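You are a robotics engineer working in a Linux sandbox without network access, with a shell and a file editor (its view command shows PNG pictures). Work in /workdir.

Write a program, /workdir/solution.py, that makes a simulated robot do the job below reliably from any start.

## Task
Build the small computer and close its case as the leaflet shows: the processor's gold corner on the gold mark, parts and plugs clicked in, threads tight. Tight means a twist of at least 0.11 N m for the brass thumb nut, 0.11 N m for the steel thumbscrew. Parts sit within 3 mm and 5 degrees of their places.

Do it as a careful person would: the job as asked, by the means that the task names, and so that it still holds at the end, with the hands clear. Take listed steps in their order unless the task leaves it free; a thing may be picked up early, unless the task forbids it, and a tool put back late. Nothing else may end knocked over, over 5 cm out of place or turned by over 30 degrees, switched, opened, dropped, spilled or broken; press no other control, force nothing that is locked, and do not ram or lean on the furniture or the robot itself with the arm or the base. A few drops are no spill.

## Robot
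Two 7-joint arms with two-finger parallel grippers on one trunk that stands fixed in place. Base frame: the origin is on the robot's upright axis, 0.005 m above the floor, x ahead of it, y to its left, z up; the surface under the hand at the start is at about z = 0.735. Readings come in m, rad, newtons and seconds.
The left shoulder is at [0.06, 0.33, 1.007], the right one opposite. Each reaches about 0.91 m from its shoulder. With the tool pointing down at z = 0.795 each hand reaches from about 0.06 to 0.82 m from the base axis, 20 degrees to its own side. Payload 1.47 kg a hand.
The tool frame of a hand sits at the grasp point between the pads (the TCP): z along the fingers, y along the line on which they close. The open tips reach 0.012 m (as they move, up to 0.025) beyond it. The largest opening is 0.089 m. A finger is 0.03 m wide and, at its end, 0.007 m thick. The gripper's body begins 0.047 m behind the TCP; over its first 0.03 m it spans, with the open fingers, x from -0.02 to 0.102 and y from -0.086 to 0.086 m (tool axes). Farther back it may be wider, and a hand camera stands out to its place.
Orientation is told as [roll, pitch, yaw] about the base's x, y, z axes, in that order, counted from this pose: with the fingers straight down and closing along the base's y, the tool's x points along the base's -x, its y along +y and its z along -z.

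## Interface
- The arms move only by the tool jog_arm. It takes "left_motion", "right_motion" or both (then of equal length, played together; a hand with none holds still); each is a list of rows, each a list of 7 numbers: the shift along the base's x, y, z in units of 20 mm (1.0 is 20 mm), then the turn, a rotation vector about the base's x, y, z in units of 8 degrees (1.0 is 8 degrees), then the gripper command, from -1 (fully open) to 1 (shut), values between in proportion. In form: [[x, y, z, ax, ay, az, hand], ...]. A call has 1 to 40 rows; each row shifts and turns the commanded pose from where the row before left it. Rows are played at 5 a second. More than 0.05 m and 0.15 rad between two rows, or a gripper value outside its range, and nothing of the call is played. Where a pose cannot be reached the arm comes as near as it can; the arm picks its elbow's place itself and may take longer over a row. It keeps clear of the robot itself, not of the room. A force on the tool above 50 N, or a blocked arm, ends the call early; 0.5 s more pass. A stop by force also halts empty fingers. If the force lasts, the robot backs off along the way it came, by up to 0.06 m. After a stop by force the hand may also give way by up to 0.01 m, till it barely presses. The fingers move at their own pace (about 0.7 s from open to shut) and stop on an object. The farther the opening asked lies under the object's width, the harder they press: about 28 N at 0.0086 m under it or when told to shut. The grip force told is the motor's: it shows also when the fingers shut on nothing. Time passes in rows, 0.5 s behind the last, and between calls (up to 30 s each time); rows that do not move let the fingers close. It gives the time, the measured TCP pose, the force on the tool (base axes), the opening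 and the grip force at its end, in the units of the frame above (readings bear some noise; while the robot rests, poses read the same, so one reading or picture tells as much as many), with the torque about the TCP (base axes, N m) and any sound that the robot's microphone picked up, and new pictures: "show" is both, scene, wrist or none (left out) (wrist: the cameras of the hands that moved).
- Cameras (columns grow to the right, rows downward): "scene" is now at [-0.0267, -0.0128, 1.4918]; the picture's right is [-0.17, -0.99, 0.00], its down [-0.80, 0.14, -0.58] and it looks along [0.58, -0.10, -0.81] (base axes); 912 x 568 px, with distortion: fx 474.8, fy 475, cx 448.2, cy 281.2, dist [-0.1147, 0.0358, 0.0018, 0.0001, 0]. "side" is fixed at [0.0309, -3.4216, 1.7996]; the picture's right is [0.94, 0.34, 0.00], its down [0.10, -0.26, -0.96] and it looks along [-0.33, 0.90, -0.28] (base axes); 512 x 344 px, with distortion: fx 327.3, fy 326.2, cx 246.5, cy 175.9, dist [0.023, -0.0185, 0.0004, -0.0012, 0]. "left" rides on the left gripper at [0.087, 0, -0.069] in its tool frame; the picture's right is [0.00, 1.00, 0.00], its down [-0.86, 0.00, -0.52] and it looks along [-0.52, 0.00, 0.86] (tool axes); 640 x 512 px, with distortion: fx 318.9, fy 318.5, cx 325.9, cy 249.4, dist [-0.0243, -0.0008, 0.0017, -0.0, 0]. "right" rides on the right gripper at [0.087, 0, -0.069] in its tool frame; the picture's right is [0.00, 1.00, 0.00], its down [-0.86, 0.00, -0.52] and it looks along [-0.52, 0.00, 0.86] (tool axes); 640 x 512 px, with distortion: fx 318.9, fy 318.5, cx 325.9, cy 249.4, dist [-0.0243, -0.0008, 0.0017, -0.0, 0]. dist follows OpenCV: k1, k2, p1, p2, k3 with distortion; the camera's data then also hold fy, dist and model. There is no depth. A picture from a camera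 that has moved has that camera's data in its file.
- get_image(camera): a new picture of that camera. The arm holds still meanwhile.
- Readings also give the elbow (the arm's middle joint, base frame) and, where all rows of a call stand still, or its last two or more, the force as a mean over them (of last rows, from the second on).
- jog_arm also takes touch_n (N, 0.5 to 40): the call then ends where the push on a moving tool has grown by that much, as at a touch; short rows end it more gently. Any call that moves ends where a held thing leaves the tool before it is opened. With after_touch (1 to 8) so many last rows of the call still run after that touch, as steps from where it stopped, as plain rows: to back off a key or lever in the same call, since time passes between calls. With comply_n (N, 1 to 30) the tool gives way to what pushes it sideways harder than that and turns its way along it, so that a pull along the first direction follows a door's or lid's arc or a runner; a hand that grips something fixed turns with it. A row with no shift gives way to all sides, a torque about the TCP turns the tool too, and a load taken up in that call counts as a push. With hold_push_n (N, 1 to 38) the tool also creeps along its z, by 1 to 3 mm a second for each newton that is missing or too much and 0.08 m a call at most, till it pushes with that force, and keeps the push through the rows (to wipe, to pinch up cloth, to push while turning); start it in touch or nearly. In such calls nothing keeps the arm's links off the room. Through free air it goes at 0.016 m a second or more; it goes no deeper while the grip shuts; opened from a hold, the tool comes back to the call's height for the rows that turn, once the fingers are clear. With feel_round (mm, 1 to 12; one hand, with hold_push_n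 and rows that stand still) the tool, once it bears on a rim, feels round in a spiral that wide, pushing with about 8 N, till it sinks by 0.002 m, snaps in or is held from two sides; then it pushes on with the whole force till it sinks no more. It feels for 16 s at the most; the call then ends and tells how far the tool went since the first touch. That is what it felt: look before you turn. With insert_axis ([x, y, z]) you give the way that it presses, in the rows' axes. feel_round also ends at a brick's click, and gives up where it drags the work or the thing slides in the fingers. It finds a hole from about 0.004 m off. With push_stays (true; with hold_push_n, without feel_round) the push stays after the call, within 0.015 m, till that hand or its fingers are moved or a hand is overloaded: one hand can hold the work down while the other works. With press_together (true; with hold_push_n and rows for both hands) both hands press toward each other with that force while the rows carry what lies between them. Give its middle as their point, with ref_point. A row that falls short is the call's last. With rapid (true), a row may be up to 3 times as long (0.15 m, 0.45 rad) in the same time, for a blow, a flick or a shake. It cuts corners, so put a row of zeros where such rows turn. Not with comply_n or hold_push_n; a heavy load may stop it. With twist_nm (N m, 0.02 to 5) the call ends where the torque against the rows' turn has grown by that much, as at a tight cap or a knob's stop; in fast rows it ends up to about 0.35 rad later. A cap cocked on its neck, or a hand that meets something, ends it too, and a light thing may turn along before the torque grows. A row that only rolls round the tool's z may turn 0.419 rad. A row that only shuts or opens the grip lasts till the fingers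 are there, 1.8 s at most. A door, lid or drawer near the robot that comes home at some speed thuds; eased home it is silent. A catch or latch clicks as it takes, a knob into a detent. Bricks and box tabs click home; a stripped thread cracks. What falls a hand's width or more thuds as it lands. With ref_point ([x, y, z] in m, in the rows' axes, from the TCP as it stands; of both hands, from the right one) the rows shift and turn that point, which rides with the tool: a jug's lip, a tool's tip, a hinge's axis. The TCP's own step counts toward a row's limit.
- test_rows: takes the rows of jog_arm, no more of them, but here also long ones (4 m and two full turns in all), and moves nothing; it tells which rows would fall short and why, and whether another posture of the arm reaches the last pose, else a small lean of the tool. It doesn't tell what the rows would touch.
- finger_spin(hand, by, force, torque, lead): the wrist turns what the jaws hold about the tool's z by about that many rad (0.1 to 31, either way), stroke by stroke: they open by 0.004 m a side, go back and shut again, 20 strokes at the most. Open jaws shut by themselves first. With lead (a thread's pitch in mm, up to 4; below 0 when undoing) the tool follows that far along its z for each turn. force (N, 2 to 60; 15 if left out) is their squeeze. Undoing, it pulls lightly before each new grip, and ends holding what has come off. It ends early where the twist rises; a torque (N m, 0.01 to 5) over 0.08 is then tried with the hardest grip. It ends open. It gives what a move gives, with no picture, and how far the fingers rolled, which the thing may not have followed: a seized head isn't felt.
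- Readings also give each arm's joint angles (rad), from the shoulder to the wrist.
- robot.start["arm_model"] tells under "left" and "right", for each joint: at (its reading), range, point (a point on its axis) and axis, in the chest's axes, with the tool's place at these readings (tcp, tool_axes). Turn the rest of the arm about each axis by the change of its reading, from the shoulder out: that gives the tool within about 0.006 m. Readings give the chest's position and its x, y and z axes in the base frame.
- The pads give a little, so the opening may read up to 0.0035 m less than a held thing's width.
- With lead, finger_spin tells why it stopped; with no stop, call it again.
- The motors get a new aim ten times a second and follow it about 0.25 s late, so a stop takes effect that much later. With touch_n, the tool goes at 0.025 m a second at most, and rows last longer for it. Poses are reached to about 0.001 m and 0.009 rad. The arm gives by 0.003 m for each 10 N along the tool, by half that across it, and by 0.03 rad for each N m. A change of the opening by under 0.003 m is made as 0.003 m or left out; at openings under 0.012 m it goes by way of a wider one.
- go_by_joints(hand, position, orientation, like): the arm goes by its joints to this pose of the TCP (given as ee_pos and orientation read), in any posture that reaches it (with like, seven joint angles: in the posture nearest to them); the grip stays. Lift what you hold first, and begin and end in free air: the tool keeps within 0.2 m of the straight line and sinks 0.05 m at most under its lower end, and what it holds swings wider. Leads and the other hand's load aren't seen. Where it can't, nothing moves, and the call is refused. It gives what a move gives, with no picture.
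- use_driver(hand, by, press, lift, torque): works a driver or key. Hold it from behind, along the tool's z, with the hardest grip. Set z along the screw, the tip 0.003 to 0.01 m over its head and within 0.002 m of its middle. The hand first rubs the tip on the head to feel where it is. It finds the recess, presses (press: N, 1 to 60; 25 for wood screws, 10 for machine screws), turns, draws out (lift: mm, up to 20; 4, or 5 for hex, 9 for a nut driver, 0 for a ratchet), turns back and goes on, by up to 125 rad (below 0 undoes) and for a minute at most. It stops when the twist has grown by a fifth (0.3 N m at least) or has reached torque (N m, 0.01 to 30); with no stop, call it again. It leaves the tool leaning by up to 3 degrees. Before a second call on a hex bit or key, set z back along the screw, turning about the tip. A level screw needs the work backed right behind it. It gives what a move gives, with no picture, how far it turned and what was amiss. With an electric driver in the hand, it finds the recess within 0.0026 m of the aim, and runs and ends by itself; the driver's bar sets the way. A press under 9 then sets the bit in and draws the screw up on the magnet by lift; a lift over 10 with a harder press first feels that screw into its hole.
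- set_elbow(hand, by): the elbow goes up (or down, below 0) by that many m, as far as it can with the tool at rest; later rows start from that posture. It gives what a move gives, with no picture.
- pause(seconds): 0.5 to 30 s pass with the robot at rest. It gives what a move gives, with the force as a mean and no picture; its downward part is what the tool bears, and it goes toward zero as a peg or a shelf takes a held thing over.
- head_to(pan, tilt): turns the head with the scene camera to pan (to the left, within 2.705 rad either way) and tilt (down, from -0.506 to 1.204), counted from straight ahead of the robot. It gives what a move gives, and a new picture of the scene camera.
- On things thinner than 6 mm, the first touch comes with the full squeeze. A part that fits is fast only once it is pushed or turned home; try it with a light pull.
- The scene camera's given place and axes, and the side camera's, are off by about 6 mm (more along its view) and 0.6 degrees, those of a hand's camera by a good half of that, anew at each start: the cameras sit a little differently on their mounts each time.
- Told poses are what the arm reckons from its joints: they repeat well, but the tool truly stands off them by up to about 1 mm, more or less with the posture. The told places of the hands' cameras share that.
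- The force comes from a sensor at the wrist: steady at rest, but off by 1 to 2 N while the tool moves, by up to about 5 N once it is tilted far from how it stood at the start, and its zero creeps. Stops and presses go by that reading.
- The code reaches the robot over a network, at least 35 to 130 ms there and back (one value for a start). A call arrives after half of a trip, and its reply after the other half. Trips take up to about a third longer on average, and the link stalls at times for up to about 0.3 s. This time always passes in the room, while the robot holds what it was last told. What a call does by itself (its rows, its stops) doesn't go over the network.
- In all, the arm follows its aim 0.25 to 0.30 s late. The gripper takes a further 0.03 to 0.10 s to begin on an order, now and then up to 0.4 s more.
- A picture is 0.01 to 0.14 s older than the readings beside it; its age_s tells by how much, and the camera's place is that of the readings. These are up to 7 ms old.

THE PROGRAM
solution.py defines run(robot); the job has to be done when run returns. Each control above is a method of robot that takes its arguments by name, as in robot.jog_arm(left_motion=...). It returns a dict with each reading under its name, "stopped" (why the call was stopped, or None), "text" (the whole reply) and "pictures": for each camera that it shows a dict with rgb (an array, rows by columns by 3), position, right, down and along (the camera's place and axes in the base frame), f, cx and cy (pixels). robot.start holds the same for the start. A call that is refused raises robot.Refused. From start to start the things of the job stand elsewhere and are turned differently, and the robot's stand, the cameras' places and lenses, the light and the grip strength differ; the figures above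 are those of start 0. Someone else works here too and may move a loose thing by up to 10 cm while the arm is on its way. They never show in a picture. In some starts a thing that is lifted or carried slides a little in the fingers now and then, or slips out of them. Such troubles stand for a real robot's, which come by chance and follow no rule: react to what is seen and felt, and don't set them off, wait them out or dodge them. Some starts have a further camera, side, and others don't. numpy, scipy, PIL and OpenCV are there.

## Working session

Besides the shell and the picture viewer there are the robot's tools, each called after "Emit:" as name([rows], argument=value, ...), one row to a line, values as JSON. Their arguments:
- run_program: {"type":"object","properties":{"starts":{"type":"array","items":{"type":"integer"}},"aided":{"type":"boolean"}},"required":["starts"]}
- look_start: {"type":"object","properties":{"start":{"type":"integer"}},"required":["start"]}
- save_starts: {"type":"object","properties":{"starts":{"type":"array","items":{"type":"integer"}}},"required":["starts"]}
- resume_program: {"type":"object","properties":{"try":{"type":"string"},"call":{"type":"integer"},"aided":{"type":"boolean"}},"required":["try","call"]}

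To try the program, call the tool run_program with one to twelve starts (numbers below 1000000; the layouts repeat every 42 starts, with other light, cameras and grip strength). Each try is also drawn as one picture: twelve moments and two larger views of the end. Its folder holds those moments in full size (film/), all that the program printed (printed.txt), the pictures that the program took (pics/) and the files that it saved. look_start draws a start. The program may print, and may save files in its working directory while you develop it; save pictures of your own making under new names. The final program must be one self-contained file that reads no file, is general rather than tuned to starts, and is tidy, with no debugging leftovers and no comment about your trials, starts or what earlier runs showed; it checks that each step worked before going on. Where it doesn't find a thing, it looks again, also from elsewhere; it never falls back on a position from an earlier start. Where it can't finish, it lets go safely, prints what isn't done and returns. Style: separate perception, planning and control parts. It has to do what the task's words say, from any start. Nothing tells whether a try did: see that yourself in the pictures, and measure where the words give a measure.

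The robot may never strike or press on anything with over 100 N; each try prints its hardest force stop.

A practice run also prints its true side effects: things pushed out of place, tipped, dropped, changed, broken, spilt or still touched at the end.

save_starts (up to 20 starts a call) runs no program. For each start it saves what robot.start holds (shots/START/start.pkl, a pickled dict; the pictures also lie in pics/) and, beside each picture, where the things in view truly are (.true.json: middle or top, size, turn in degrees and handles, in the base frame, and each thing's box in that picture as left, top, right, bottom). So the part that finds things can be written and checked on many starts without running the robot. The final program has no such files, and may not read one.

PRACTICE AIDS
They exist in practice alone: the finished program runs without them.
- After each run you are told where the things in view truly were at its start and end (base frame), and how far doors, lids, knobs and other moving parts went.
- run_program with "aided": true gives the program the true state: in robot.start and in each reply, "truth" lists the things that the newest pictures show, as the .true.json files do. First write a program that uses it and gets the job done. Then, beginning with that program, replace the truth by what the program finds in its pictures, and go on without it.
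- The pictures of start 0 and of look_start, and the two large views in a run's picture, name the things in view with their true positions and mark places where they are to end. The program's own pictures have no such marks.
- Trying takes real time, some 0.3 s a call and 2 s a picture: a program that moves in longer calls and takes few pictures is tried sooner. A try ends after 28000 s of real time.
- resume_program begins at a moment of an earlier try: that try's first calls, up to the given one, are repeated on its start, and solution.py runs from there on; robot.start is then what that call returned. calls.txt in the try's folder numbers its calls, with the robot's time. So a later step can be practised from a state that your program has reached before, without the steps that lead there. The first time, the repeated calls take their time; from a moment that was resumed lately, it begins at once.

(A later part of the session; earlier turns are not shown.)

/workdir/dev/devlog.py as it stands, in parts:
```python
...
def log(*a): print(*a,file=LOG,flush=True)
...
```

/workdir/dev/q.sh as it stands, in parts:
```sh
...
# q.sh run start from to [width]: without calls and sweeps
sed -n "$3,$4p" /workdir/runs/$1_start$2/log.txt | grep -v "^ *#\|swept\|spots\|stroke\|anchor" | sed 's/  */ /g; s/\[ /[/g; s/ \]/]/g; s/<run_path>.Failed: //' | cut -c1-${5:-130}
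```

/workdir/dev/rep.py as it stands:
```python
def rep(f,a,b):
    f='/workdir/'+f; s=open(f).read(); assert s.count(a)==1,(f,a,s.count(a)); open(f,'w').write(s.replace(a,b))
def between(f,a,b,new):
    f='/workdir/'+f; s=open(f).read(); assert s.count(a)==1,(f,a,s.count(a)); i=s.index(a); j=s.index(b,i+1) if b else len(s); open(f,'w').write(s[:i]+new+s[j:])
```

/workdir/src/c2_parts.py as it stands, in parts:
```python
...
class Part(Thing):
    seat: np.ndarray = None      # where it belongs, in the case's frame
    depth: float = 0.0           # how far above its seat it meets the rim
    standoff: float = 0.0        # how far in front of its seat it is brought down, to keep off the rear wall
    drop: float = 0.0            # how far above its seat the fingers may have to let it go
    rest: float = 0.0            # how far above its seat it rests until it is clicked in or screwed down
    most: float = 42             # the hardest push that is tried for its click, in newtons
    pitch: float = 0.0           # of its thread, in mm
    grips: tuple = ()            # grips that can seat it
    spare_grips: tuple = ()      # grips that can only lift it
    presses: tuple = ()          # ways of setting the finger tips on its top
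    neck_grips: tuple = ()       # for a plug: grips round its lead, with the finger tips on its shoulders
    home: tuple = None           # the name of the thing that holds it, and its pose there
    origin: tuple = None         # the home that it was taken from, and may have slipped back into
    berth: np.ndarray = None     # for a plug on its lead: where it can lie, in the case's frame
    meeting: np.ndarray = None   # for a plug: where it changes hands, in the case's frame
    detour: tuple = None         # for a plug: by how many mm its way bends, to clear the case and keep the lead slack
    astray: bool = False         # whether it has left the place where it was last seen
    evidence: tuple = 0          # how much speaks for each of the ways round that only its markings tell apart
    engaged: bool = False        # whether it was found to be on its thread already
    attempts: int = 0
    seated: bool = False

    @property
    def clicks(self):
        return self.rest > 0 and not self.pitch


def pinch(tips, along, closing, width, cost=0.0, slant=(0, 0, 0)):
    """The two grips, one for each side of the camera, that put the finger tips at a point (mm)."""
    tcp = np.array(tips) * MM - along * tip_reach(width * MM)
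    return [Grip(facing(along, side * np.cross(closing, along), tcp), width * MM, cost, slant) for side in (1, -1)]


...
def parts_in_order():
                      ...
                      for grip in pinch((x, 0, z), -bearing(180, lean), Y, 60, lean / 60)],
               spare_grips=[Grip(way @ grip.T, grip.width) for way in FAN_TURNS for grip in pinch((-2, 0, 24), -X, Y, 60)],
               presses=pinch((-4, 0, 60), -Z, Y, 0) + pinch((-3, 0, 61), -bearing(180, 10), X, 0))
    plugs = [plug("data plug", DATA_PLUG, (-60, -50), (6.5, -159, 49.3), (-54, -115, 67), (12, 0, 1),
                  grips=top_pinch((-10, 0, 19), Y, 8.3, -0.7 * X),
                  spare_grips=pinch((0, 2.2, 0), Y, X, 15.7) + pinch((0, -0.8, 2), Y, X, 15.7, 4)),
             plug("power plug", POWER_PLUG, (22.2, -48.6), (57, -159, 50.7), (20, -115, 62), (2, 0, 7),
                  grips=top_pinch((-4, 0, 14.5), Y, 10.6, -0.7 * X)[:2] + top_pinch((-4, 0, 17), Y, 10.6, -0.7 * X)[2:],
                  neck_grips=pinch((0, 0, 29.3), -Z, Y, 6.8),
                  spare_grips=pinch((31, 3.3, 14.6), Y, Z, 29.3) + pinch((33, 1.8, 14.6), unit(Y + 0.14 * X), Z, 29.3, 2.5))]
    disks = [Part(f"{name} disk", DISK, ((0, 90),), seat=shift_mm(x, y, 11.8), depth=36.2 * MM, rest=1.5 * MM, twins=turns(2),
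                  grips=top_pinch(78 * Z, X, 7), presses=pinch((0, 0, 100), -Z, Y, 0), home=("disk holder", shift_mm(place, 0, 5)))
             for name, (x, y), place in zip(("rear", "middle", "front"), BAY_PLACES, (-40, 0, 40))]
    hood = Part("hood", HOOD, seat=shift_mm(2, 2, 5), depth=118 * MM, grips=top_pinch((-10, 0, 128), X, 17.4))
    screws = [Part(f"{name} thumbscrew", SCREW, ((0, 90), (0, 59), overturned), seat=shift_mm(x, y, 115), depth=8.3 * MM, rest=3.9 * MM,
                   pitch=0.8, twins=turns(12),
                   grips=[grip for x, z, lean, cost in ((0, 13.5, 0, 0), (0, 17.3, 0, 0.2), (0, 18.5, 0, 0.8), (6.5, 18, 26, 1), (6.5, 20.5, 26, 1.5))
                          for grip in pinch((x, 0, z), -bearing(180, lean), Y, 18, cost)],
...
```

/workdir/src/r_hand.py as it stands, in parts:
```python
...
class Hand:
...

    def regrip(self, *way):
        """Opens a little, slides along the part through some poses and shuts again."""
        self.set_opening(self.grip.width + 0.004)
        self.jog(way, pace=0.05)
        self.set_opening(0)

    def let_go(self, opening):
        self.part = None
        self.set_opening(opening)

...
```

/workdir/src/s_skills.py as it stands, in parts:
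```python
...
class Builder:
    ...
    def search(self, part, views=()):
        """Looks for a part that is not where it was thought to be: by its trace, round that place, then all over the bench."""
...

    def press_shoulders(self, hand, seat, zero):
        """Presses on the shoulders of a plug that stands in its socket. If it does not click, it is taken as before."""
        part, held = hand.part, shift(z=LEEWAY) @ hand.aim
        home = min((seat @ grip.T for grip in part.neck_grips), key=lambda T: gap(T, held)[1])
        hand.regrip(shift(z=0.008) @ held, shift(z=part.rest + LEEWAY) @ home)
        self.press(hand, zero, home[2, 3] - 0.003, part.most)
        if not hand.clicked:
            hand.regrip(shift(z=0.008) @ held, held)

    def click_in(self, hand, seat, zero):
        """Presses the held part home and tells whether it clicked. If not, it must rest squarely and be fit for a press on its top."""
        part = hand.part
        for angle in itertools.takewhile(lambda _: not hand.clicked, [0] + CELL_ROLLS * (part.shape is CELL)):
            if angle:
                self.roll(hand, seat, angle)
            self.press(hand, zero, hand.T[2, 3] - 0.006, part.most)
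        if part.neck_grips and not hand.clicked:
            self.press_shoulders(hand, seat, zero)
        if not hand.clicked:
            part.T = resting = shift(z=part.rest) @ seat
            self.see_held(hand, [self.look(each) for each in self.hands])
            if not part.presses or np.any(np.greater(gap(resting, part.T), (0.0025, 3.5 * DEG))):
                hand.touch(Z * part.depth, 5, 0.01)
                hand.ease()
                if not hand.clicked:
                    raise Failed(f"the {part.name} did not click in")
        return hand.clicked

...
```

Emit:
run_program(starts=[91,95,88,90,97,96])

```text
start 91: the program ran to its end; ended at 527 s after 329 calls; force stops 0; side effects: none; picture: runs/030_start91/film.png
truly, at the start (base frame, m): black case hood middle [0.507, -0.434, 0.823], turned -84.0 degrees; square processor middle [0.356, 0.095, 0.765], turned -81.0 degrees; low fan cooler middle [0.403, 0.239, 0.767], turned -103.0 degrees; blue memory module middle [0.574, 0.436, 0.769], turned -82.0 degrees; blue memory module middle [0.579, 0.398, 0.769], turned -82.0 degrees; green network card middle [0.588, 0.35, 0.79], turned -82.0 degrees; red sound card middle [0.594, 0.305, 0.79], turned -82.0 degrees; solid-state disk middle [0.45, 0.386, 0.802], turned -115.0 degrees; solid-state disk middle [0.414, 0.403, 0.802], turned -115.0 degrees; solid-state disk middle [0.377, 0.42, 0.802], turned -115.0 degrees; clock cell middle [0.366, 0.038, 0.76], turned -81.0 degrees; brass thumb nut middle [0.394, -0.229, 0.754], turned 83.0 degrees; brass thumb nut middle [0.306, 0.159, 0.754], turned -78.0 degrees; orange heat sink middle [0.545, 0.235, 0.757], turned -110.0 degrees; white case fan middle [0.274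, 0.305, 0.759], turned 80.0 degrees; black power plug middle [0.617, -0.157, 0.798], turned 98.0 degrees
truly, at the end (base frame, m): black case hood middle [0.507, -0.434, 0.823], turned -84.0 degrees; low fan cooler middle [0.403, 0.239, 0.767], turned -103.0 degrees; blue memory module middle [0.579, 0.398, 0.769], turned -82.0 degrees; green network card middle [0.588, 0.35, 0.79], turned -82.0 degrees; red sound card middle [0.594, 0.305, 0.79], turned -82.0 degrees; solid-state disk middle [0.45, 0.386, 0.802], turned -115.0 degrees; solid-state disk middle [0.414, 0.403, 0.802], turned -115.0 degrees; solid-state disk middle [0.377, 0.42, 0.802], turned -115.0 degrees; clock cell middle [0.366, 0.038, 0.76], turned -81.0 degrees; orange heat sink middle [0.545, 0.235, 0.757], turned -110.0 degrees; white case fan middle [0.274, 0.305, 0.759], turned 80.0 degrees; black power plug middle [0.556, -0.098, 0.813], turned 107.0 degrees; red data plug middle [0.489, -0.079, 0.779], turned 98.0 degrees; steel thumbscrew middle [0.69, -0.271, 0.755], turned 54.0 degrees; disk holder middle [0.414, 0.403, 0.762], turned -115.0 degrees; card holder middle [0.583, 0.369, 0.76], turned -82.0 degrees
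FAILED power plug Failed('the fingers have no room to take the power plug')

start 95: the program ran to its end; ended at 194 s after 134 calls; force stops 0; side effects: mini main plug is still touched; mini main lead is still touched; picture: runs/030_start95/film.png
truly, at the start (base frame, m): black case hood middle [0.567, -0.422, 0.814], turned -122.0 degrees; square processor middle [0.41, 0.166, 0.757], turned -95.0 degrees; low fan cooler middle [0.495, 0.335, 0.758], turned -78.0 degrees; blue memory module middle [0.676, 0.476, 0.76], turned -89.0 degrees; blue memory module middle [0.676, 0.438, 0.76], turned -89.0 degrees; green network card middle [0.679, 0.389, 0.781], turned -89.0 degrees; red sound card middle [0.679, 0.343, 0.781], turned -89.0 degrees; solid-state disk middle [0.539, 0.476, 0.793], turned -92.0 degrees; solid-state disk middle [0.499, 0.477, 0.793], turned -92.0 degrees; solid-state disk middle [0.459, 0.479, 0.793], turned -92.0 degrees; clock cell middle [0.405, 0.109, 0.752], turned -95.0 degrees; brass thumb nut middle [0.331, -0.1, 0.745], turned -8.0 degrees; brass thumb nut middle [0.374, -0.152, 0.745], turned -89.0 degrees; orange heat sink middle [0.475, 0.249, 0.748], turned -87.0 degrees; white case fan middle [0.659, 0.241, 0.751], turned -124.0 degrees; black power plug middle [0.594, -0.151, 0.79], turned 82.0 degrees
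truly, at the end (base frame, m): black case hood middle [0.562, -0.442, 0.814], turned -120.0 degrees; square processor middle [0.41, 0.166, 0.757], turned -95.0 degrees; low fan cooler middle [0.495, 0.335, 0.758], turned -78.0 degrees; green network card middle [0.679, 0.389, 0.781], turned -89.0 degrees; red sound card middle [0.679, 0.343, 0.781], turned -89.0 degrees; clock cell middle [0.405, 0.109, 0.752], turned -95.0 degrees; brass thumb nut middle [0.331, -0.1, 0.745], turned -8.0 degrees; brass thumb nut middle [0.374, -0.152, 0.745], turned -89.0 degrees; orange heat sink middle [0.475, 0.249, 0.748], turned -87.0 degrees; white case fan middle [0.659, 0.241, 0.751], turned -124.0 degrees; black power plug middle [0.581, -0.071, 0.811], turned 81.0 degrees; red data plug middle [0.491, -0.042, 0.77], turned 83.0 degrees; steel thumbscrew middle [0.326, -0.346, 0.747], turned -113.0 degrees; black power lead middle [0.598, -0.07, 0.808]; red data lead middle [0.509, -0.053, 0.795]; open computer chassis middle [0.557, 0.002, 0.799], turned -98.0 degrees
FAILED power plug Failed('the left hand was stopped on its way')

start 88: the program ran to its end; ended at 394 s after 255 calls; force stops 0; side effects: mini main plug is still touched; mini main lead is still touched; picture: runs/030_start88/film.png
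truly, at the start (base frame, m): black case hood middle [0.637, -0.426, 0.822], turned 81.0 degrees; square processor middle [0.363, 0.107, 0.765], turned -74.0 degrees; low fan cooler middle [0.443, 0.553, 0.766], turned -34.0 degrees; blue memory module middle [0.598, 0.405, 0.768], turned -74.0 degrees; blue memory module middle [0.608, 0.369, 0.768], turned -74.0 degrees; green network card middle [0.623, 0.322, 0.789], turned -74.0 degrees; red sound card middle [0.636, 0.278, 0.789], turned -74.0 degrees; solid-state disk middle [0.457, 0.418, 0.801], turned -46.0 degrees; solid-state disk middle [0.428, 0.39, 0.801], turned -46.0 degrees; solid-state disk middle [0.399, 0.362, 0.801], turned -46.0 degrees; clock cell middle [0.379, 0.052, 0.76], turned -74.0 degrees; brass thumb nut middle [0.405, -0.135, 0.754], turned 9.0 degrees; brass thumb nut middle [0.46, -0.185, 0.753], turned 108.0 degrees; orange heat sink middle [0.405, 0.24, 0.756], turned -22.0 degrees; white case fan middle [0.739, 0.071, 0.759], turned 99.0 degrees; black power plug middle [0.66, -0.105, 0.798], turned 104.0 degrees
truly, at the end (base frame, m): black case hood middle [0.637, -0.426, 0.822], turned 81.0 degrees; square processor middle [0.363, 0.107, 0.765], turned -74.0 degrees; low fan cooler middle [0.443, 0.553, 0.766], turned -34.0 degrees; blue memory module middle [0.598, 0.405, 0.768], turned -74.0 degrees; blue memory module middle [0.608, 0.369, 0.768], turned -74.0 degrees; green network card middle [0.623, 0.322, 0.789], turned -74.0 degrees; red sound card middle [0.636, 0.278, 0.789], turned -74.0 degrees; solid-state disk middle [0.457, 0.418, 0.801], turned -46.0 degrees; solid-state disk middle [0.428, 0.39, 0.801], turned -46.0 degrees; solid-state disk middle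 [0.399, 0.362, 0.801], turned -46.0 degrees; clock cell middle [0.379, 0.052, 0.76], turned -74.0 degrees; brass thumb nut middle [0.405, -0.135, 0.754], turned 9.0 degrees; brass thumb nut middle [0.46, -0.185, 0.753], turned 108.0 degrees; white case fan middle [0.739, 0.071, 0.759], turned 99.0 degrees; black power plug middle [0.589, -0.016, 0.808], turned 105.0 degrees; red data plug middle [0.524, -0.043, 0.778], turned 105.0 degrees
FAILED power plug Failed('the power plug did not click in')

start 90: the program ran to its end; ended at 586 s after 348 calls; force stops 0; side effects: none; picture: runs/030_start90/film.png
truly, at the start (base frame, m): black case hood middle [0.479, -0.437, 0.815], turned 151.0 degrees; square processor middle [0.367, 0.122, 0.757], turned -98.0 degrees; low fan cooler middle [0.396, 0.243, 0.759], turned 35.0 degrees; blue memory module middle [0.679, 0.404, 0.761], turned -99.0 degrees; blue memory module middle [0.673, 0.366, 0.761], turned -99.0 degrees; green network card middle [0.667, 0.318, 0.782], turned -99.0 degrees; red sound card middle [0.66, 0.272, 0.782], turned -99.0 degrees; solid-state disk middle [0.529, 0.408, 0.794], turned -82.0 degrees; solid-state disk middle [0.489, 0.402, 0.794], turned -82.0 degrees; solid-state disk middle [0.45, 0.396, 0.794], turned -82.0 degrees; clock cell middle [0.359, 0.065, 0.752], turned -98.0 degrees; brass thumb nut middle [0.258, -0.316, 0.746], turned 155.0 degrees; brass thumb nut middle [0.318, 0.071, 0.747], turned -88.0 degrees; orange heat sink middle [0.619, 0.191, 0.749], turned -111.0 degrees; white case fan middle [0.725, 0.167, 0.751], turned -87.0 degrees; black power plug middle [0.539, -0.193, 0.79], turned 79.0 degrees
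truly, at the end (base frame, m): black case hood middle [0.479, -0.437, 0.815], turned 151.0 degrees; square processor middle [0.367, 0.122, 0.757], turned -98.0 degrees; low fan cooler middle [0.396, 0.243, 0.759], turned 35.0 degrees; blue memory module middle [0.679, 0.404, 0.761], turned -99.0 degrees; blue memory module middle [0.673, 0.366, 0.761], turned -99.0 degrees; green network card middle [0.667, 0.318, 0.782], turned -99.0 degrees; red sound card middle [0.66, 0.272, 0.782], turned -99.0 degrees; solid-state disk middle [0.529, 0.408, 0.794], turned -82.0 degrees; solid-state disk middle [0.489, 0.402, 0.794], turned -82.0 degrees; solid-state disk middle [0.45, 0.396, 0.794], turned -82.0 degrees; clock cell middle [0.359, 0.065, 0.752], turned -98.0 degrees; brass thumb nut middle [0.258, -0.316, 0.746], turned 155.0 degrees; brass thumb nut middle [0.318, 0.071, 0.747], turned -88.0 degrees; orange heat sink middle [0.619, 0.191, 0.749], turned -111.0 degrees; white case fan middle [0.725, 0.167, 0.751], turned -87.0 degrees; black power plug middle [0.501, -0.122, 0.813], turned 95.0 degrees
FAILED power plug Failed('the power plug was not found')

start 97: the program ran to its end; ended at 691 s after 422 calls; force stops 0; side effects: mini cooler is still touched; picture: runs/030_start97/film.png
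truly, at the start (base frame, m): black case hood middle [0.553, -0.321, 0.823], turned -79.0 degrees; square processor middle [0.332, 0.189, 0.766], turned -79.0 degrees; low fan cooler middle [0.319, 0.298, 0.767], turned -40.0 degrees; blue memory module middle [0.509, 0.559, 0.769], turned -77.0 degrees; blue memory module middle [0.517, 0.522, 0.769], turned -77.0 degrees; green network card middle [0.53, 0.474, 0.79], turned -77.0 degrees; red sound card middle [0.541, 0.43, 0.79], turned -77.0 degrees; solid-state disk middle [0.381, 0.469, 0.802], turned -87.0 degrees; solid-state disk middle [0.342, 0.467, 0.802], turned -87.0 degrees; solid-state disk middle [0.302, 0.465, 0.802], turned -87.0 degrees; clock cell middle [0.343, 0.133, 0.761], turned -79.0 degrees; brass thumb nut middle [0.357, -0.19, 0.755], turned 167.0 degrees; brass thumb nut middle [0.38, -0.116, 0.755], turned -92.0 degrees; orange heat sink middle [0.662, 0.301, 0.757], turned 140.0 degrees; white case fan middle [0.451, 0.302, 0.76], turned -2.0 degrees; black power plug middle [0.61, -0.069, 0.799], turned 102.0 degrees
truly, at the end (base frame, m): black case hood middle [0.607, -0.321, 0.823], turned -167.0 degrees; low fan cooler middle [0.182, 0.389, 0.768], turned -168.0 degrees; blue memory module middle [0.421, 0.2, 0.791], turned -56.0 degrees; blue memory module middle [0.407, 0.22, 0.791], turned -56.0 degrees; red sound card middle [0.535, 0.435, 0.79], turned -81.0 degrees; solid-state disk middle [0.378, 0.482, 0.802], turned -90.0 degrees; solid-state disk middle [0.338, 0.482, 0.802], turned -90.0 degrees; solid-state disk middle [0.298, 0.482, 0.802], turned -90.0 degrees; brass thumb nut middle [0.357, -0.19, 0.755], turned 167.0 degrees; brass thumb nut middle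 [0.38, -0.116, 0.755], turned -92.0 degrees; orange heat sink middle [0.662, 0.301, 0.757], turned 140.0 degrees; white case fan middle [0.299, 0.396, 0.76], turned 33.0 degrees; black power plug middle [0.522, 0.114, 0.807], turned -43.0 degrees; steel thumbscrew middle [0.381, -0.27, 0.756], turned -74.0 degrees; red data lead middle [0.413, 0.15, 0.819]; open computer chassis middle [0.412, 0.223, 0.818], turned -56.0 degrees
FAILED power plug Failed('the fingers have no room to take the power plug')

start 96: the program ran to its end; ended at 638 s after 430 calls; force stops 0; side effects: none; picture: runs/030_start96/film.png
truly, at the start (base frame, m): black case hood middle [0.492, -0.406, 0.81], turned -5.0 degrees; square processor middle [0.395, 0.131, 0.752], turned -99.0 degrees; low fan cooler middle [0.428, 0.25, 0.754], turned 68.0 degrees; blue memory module middle [0.674, 0.451, 0.756], turned -81.0 degrees; blue memory module middle [0.68, 0.414, 0.756], turned -81.0 degrees; green network card middle [0.689, 0.366, 0.777], turned -81.0 degrees; red sound card middle [0.696, 0.32, 0.777], turned -81.0 degrees; solid-state disk middle [0.504, 0.435, 0.789], turned -97.0 degrees; solid-state disk middle [0.464, 0.44, 0.789], turned -97.0 degrees; solid-state disk middle [0.425, 0.446, 0.789], turned -97.0 degrees; clock cell middle [0.386, 0.075, 0.748], turned -99.0 degrees; brass thumb nut middle [0.494, -0.241, 0.741], turned 97.0 degrees; brass thumb nut middle [0.338, -0.199, 0.741], turned 55.0 degrees; orange heat sink middle [0.561, 0.241, 0.744], turned -124.0 degrees; white case fan middle [0.658, 0.224, 0.746], turned 106.0 degrees; black power plug middle [0.583, -0.167, 0.785], turned 81.0 degrees
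truly, at the end (base frame, m): black case hood middle [0.491, -0.409, 0.81], turned -5.0 degrees; square processor middle [0.395, 0.131, 0.752], turned -99.0 degrees; low fan cooler middle [0.428, 0.25, 0.754], turned 68.0 degrees; blue memory module middle [0.537, -0.039, 0.767], turned -102.0 degrees; blue memory module middle [0.542, -0.015, 0.767], turned -102.0 degrees; green network card middle [0.689, 0.363, 0.777], turned -81.0 degrees; red sound card middle [0.696, 0.318, 0.777], turned -81.0 degrees; solid-state disk middle [0.504, 0.435, 0.789], turned -97.0 degrees; solid-state disk middle [0.464, 0.44, 0.789], turned -97.0 degrees; solid-state disk middle [0.425, 0.446, 0.789], turned -97.0 degrees; clock cell middle [0.386, 0.075, 0.748], turned -99.0 degrees; brass thumb nut middle [0.494, -0.241, 0.741], turned 97.0 degrees; brass thumb nut middle [0.338, -0.199, 0.741], turned 55.0 degrees; orange heat sink middle [0.561, 0.241, 0.744], turned -124.0 degrees; white case fan middle [0.658, 0.224, 0.746], turned 106.0 degrees; black power plug middle [0.528, -0.109, 0.844], turned 110.0 degrees
FAILED power plug Failed('the fingers have no room to take the power plug')
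```

```bash
cd /workdir && for s in 90 96 97; do echo == $s; awk '/PART power plug/{p=1} p' runs/030_start$s/log.txt | awk '/FELT/{p=1} p{print} /FAILED/{if(p&&++n==1)exit}' | grep -v "swept\|anchor\|orient" | sed 's/  */ /g; s/\[ /[/g; s/ \]/]/g; s/<run_path>.Failed: //' | cut -c1-120 | head -22; done
```

```text
== 90
 FELT power plug [-0.75 0.19 4.55 -0.22 0.39 -0.19]
 #110 t=174.3 L jog p [519.4 -90.9 799.9] err [1.8 -1.2 5.6] F [-0.3 -3.9 5.9] w 10.8 
 pressed 7 [0.7 -0.8 5.8] [-0.12 -0.04 -0.01] sank -0.0 over floor 6.0 False
 #111 t=175.5 L jog p [519.5 -90.8 799.9] err [0.1 0.1 -0.] F [-1.3 -3.7 -0.2] w 10.8 
 #112 t=176.6 L jog p [519.4 -89.5 800.5] err [0. 1.4 0.6] F [-2.3 -1.6 1.4] w 15.2 
 #113 t=177.8 L jog p [523.3 -91. 814.4] err [-0.6 1.1 -1.3] F [-0.7 -2. -1.2] w 15.6 
 #114 t=178.8 L jog p [522.9 -91. 814.2] err [-1. 1.1 -1.5] F [-0.5 -3.2 -0.5] w 11.2 
 #115 t=180.3 L jog p [523.2 -91. 811.7] err [0.3 -0.6 1.7] F [-0.8 -3.4 2.1] w 11.2 
 pressed 7 [0.2 -0.3 2.] [-0.07 -0.02 -0.07] sank 2.5 over floor 4.5 False
 #116 t=181.5 L jog p [522.3 -91.3 808.4] err [0.2 -1.8 2.2] F [-1.8 -3.8 2.3] w 11.2 
 pressed 7 [-0.8 -0.7 2.2] [-0.17 -0.01 -0.07] sank 3.3 over floor 1.2 False
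 #117 t=183.0 L jog p [521.7 -91. 807.1] err [1.2 -1.9 4.6] F [-0.4 -5.2 3.6] w 11.2 
 pressed 7 [0.6 -2.1 3.5] [-0.22 -0.1 -0.08] sank 1.3 over floor -0.1 False
 #118 t=184.2 L jog p [521.5 -90.7 808.] err [-0.2 0.3 0.9] F [-1.2 -3.1 0.8] w 11.2 
 #119 t=185.5 L jog p [521.8 -89.3 806.8] err [0.1 1.7 -0.3] F [-0.7 -0.9 1.3] w 14.4 
 #120 t=186.7 L jog p [519.9 -89.5 801.4] err [0.5 1.4 -0.3] F [-0.9 -1.1 1.4] w 14.4 
 #121 t=187.7 L jog p [519.4 -90.8 801.3] err [0. 0.1 -0.4] F [-1. -2.3 1.6] w 11.2 
 follow power plug near 0.25 far 0.31 c 0.65 n 269 moved [-1.54 -0.22 0.75 0.35 -0.83 -0.25]
 swung 0.48 [3.65 0.55 -3.74 0.69 19.46 -0.53]
 #124 t=190.4 L jog {'touch_n': 5} p [518. -90.6 804.9] err [-1.4 0.3 -6.2] F [0.3 -3.2 -2.] w 11.2 stopped in row 6 (le
 #125 t=191.7 L jog p [517.9 -90.5 804.8] err [-0.1 0.1 -0.1] F [0.1 -3.2 -2.] w 11.2 
FAILED the power plug did not click in
== 96
 FELT power plug [-0.03 0.23 3.81 -0.56 0.69 0.01]
 #217 t=326.7 L jog p [561.5 -65. 793.9] err [1.3 -1.2 4.4] F [-0.8 -1.8 7.2] w 10.9 
 pressed 7 [-0.3 0.7 6.9] [-0.09 -0.06 0.] sank -0.0 over floor 6.0 False
 #218 t=327.9 L jog p [561.6 -65. 793.9] err [0.1 0. 0.] F [-0.5 -1.9 2.1] w 10.9 
 #219 t=329.2 L jog p [561.5 -64.3 793.3] err [0. 0.7 -0.6] F [-0.8 -1.8 0.7] w 15.2 
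 #220 t=331.0 L jog p [565. -63.8 807.4] err [0.3 2.2 -4.1] F [1.2 -3.3 -4.6] w 16.8 
 #221 t=332.0 L jog p [564.5 -64.8 806.9] err [-0.2 1.2 -4.6] F [1. -4.5 -0.1] w 11.3 
 #222 t=333.4 L jog p [564.1 -64. 804.4] err [0.3 1.6 -1.9] F [0.7 -2.3 -0.2] w 11.3 
 pressed 7 [1.2 0.2 -0.5] [-0.05 0.06 -0.03] sank 2.5 over floor 1.4 False
 #223 t=334.7 L jog p [563.1 -62.7 800.4] err [-0.1 0.8 -0.3] F [0.4 -1.5 0.2] w 10.9 
 pressed 7 [0.9 1. -0.1] [-0.03 0. -0.01] sank 4.0 over floor -2.6 False
 #224 t=335.9 L jog p [563. -62.1 799.7] err [-0.1 0.6 -0.7] F [0.5 -1.5 0.2] w 10.9 
 #225 t=336.9 L jog p [562.5 -62.6 799.9] err [-0.6 0.1 -0.5] F [0.7 -3.4 -0.2] w 14.8 
 #226 t=338.1 L jog p [561.4 -63.7 794.8] err [-0.1 1.3 -0.9] F [0.1 -1.3 0.3] w 15.2 
 #227 t=339.1 L jog p [561.3 -64.1 794.8] err [-0.2 0.9 -0.9] F [0.3 -1.5 0.1] w 11.3 
 follow power plug near 0.32 far 0.33 c 0.68 n 231 moved [1.17 -0.58 3.28 0.05 -0.15 -0.33]
 #230 t=341.1 L jog {'touch_n': 5} p [561.4 -64.9 803.8] err [-0.1 0.2 -1.3] F [1.4 -2.6 -2.7] w 11.3 
 #231 t=342.3 L jog p [560.8 -64.7 802.6] err [-0.6 0.2 -1.2] F [1.3 -2. -2.] w 11.3 
FAILED the power plug did not click in
== 97
 FELT power plug [0.14 -0.53 4.36 0.79 0.46 0.49]
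 #228 t=372.1 L jog p [545.9 13.3 811.4] err [1.6 0.5 3.5] F [2.3 -2.9 4.5] w 11.2 
 pressed 7 [2.1 -0.3 5.7] [-0.11 0.03 -0.16] sank -0.0 over floor 6.0 False
 #229 t=373.3 L jog p [546.1 13.1 811.5] err [0.2 -0.2 0.1] F [0.3 -3.9 0.6] w 11.2 
 #230 t=374.8 L jog p [545.7 12.3 811.7] err [-0.2 -1. 0.3] F [-0.7 -1.8 1.] w 15.3 
 #231 t=377.2 L jog p [555.7 18.3 825.6] err [-0.5 1.6 0.9] F [-0.6 -2.1 1.3] w 11.2 
 #232 t=378.2 L jog p [556.5 18. 825.4] err [0.3 1.3 0.7] F [-0.9 -2. 1.1] w 11.2 
 #233 t=379.5 L jog p [555.4 18.4 823.6] err [0.8 1.1 2.5] F [-0.7 -2. 4.] w 11.2 
 pressed 7 [-0.9 0.6 5.2] [-0.08 -0.02 -0.05] sank 1.8 over floor 7.4 False
 #234 t=380.7 L jog p [555.5 18.4 823.7] err [1.7 0.6 4.1] F [0. -2.2 6.1] w 11.2 
 pressed 7 [-0.2 0.4 7.3] [-0.09 -0.07 -0.05] sank -0.1 over floor 7.5 False
 #235 t=382.0 L jog p [555.3 20.1 824.1] err [-0.2 1.7 0.4] F [-0.9 -1.8 1.2] w 11.2 
 #236 t=383.4 L jog p [555.5 20.1 824.3] err [0. 1.7 0.6] F [-0.8 -1.9 1.2] w 15.0 
 #237 t=385.2 L jog p [546. 14.5 814.3] err [0.1 1.2 1.1] F [-0.5 -2.2 2.2] w 15.0 
 #238 t=386.3 L jog p [546.3 14.4 814.3] err [0.4 1.1 1.1] F [0.7 -2.4 0.8] w 11.2 
 follow power plug near 0.28 far 0.33 c 0.35 n 214 moved [0.15 -0.77 -1.23 0.21 0.85 0.44]
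 #241 t=388.5 L jog {'touch_n': 5} p [545.9 14.7 821.8] err [0. 1.4 -0.8] F [0.9 -2.6 -2.2] w 11.2 
 #242 t=389.7 L jog p [546.1 15.9 821.3] err [0.2 1.2 -0.5] F [0.7 -3. -1.6] w 11.2 
FAILED the power plug did not click in
```

```bash
cd /workdir && cat > /tmp/e6.py <<'E'
exec(open('/workdir/dev/rep.py').read())
rep('src/c2_parts.py','''                  neck_grips=pinch((0, 0, 29.3), -Z, Y, 6.8),
''','')
rep('src/c2_parts.py','''    neck_grips: tuple = ()       # for a plug: grips round its lead, with the finger tips on its shoulders
''','')
between('src/s_skills.py','    def press_shoulders(','    def click_in(','')
rep('src/s_skills.py','''        if part.neck_grips and not hand.clicked:
            self.press_shoulders(hand, seat, zero)
''','')
between('src/r_hand.py','    def regrip(','    def let_go(','')
E
python3 /tmp/e6.py; s=97; awk '/PART power plug/{p=1} p{print NR": "$0}' runs/030_start$s/log.txt | grep "FAILED\|GAVE\|set aside\|nudge" | cut -c1-100; python3 - <<'E'
import re,numpy as np
n=0
for i,l in enumerate(open('/workdir/runs/030_start97/log.txt')):
    m=re.search(r'go_ .* F \[([^]]*)\]',l)
    if m and np.linalg.norm([float(x) for x in m.group(1).split()])>7:
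        print(i+1,re.sub(r'\s+',' ',l)[:150]); n+=1
        if n>3: break
E
```

```text
314: FAILED <run_path>.Failed: the power plug did not click in
384: FAILED <run_path>.Failed: the power plug did not click in
457: FAILED <run_path>.Failed: the power plug did not click in
505: FAILED <run_path>.Failed: the power plug did not click in
509:   set aside [556.2 -28.9 823.9 122.  -22.   42. ]
547:   nudge left [ 515.   195.4  794.5 -180.     0.  -150.2] [-17.35  -9.94   0.  ]
555: FAILED <run_path>.Failed: the fingers have no room to take the power plug
556: GAVE UP Traceback (most recent call last):
```

```bash
cd /workdir && ls && wc -l src/*.py && cat build.sh && cat dev/full.py && ls runs | tail -15
```

```text
backups
build.sh
dev
known
old
pics
runs
shots
solution.py
solution_backup_1647.py
src
start0
   118 src/a_geometry.py
   153 src/b_solids.py
    34 src/c0_gripper.py
   115 src/c1_shapes.py
   161 src/c2_parts.py
   214 src/d_vision.py
   177 src/e_detect.py
    86 src/ee_trace.py
   304 src/f_scene.py
    90 src/k_kinematics.py
   138 src/m_paths.py
   353 src/n_grasps.py
   167 src/r_hand.py
   642 src/s_skills.py
    28 src/t_job.py
  2780 total
#!/bin/bash
# usage: build.sh [dev-main.py] ; FINAL=1 strips #DEV lines
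cd /workdir
python3 - "$@" <<'P'
import sys,glob,os
parts=[open(f).read().rstrip('\n') for f in sorted(glob.glob('src/*.py'))]
if os.environ.get('FINAL'):
    text='\n'.join(l for l in '\n\n\n'.join(parts).split('\n') if not l.endswith('#DEV'))+'\n'
else:
    text='\n\n\n'.join(parts+[open(f).read() for f in ['dev/devlog.py']+sys.argv[1:]])
open('solution.py','w').write(text); compile(text,'solution.py','exec')
P
def _wrap():
    N=int(os.getcwd().split('start')[-1]); sv,ins=Builder.survey,Builder.install
    def survey(B):
        sv(B); M={h.side:h.mount for h in B.hands}; F=[t.T for t in B.scene.things]
        pickle.dump((M,B.scene.case.T),open('cal.pkl','wb')); pickle.dump(F,open('found.pkl','wb'))
        pickle.dump((M,F),open('known.pkl','wb')); pickle.dump({k:v for k,v in B.hands[0].robot.start.items() if k!='pictures'},open('known_start.pkl','wb'))
    def install(B,part):
        TAG[0]=part.name.replace(' ','-'); log('PART',part.name,'cpu %.0f'%time.process_time()); return ins(B,part)
    Builder.survey,Builder.install=survey,install
_wrap()
028_start95
028_start96
028_start97
029_start88
029_start90
029_start91
029_start94
029_start95
029_start96
030_start88
030_start90
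030_start91
030_start95
030_start96
030_start97
```

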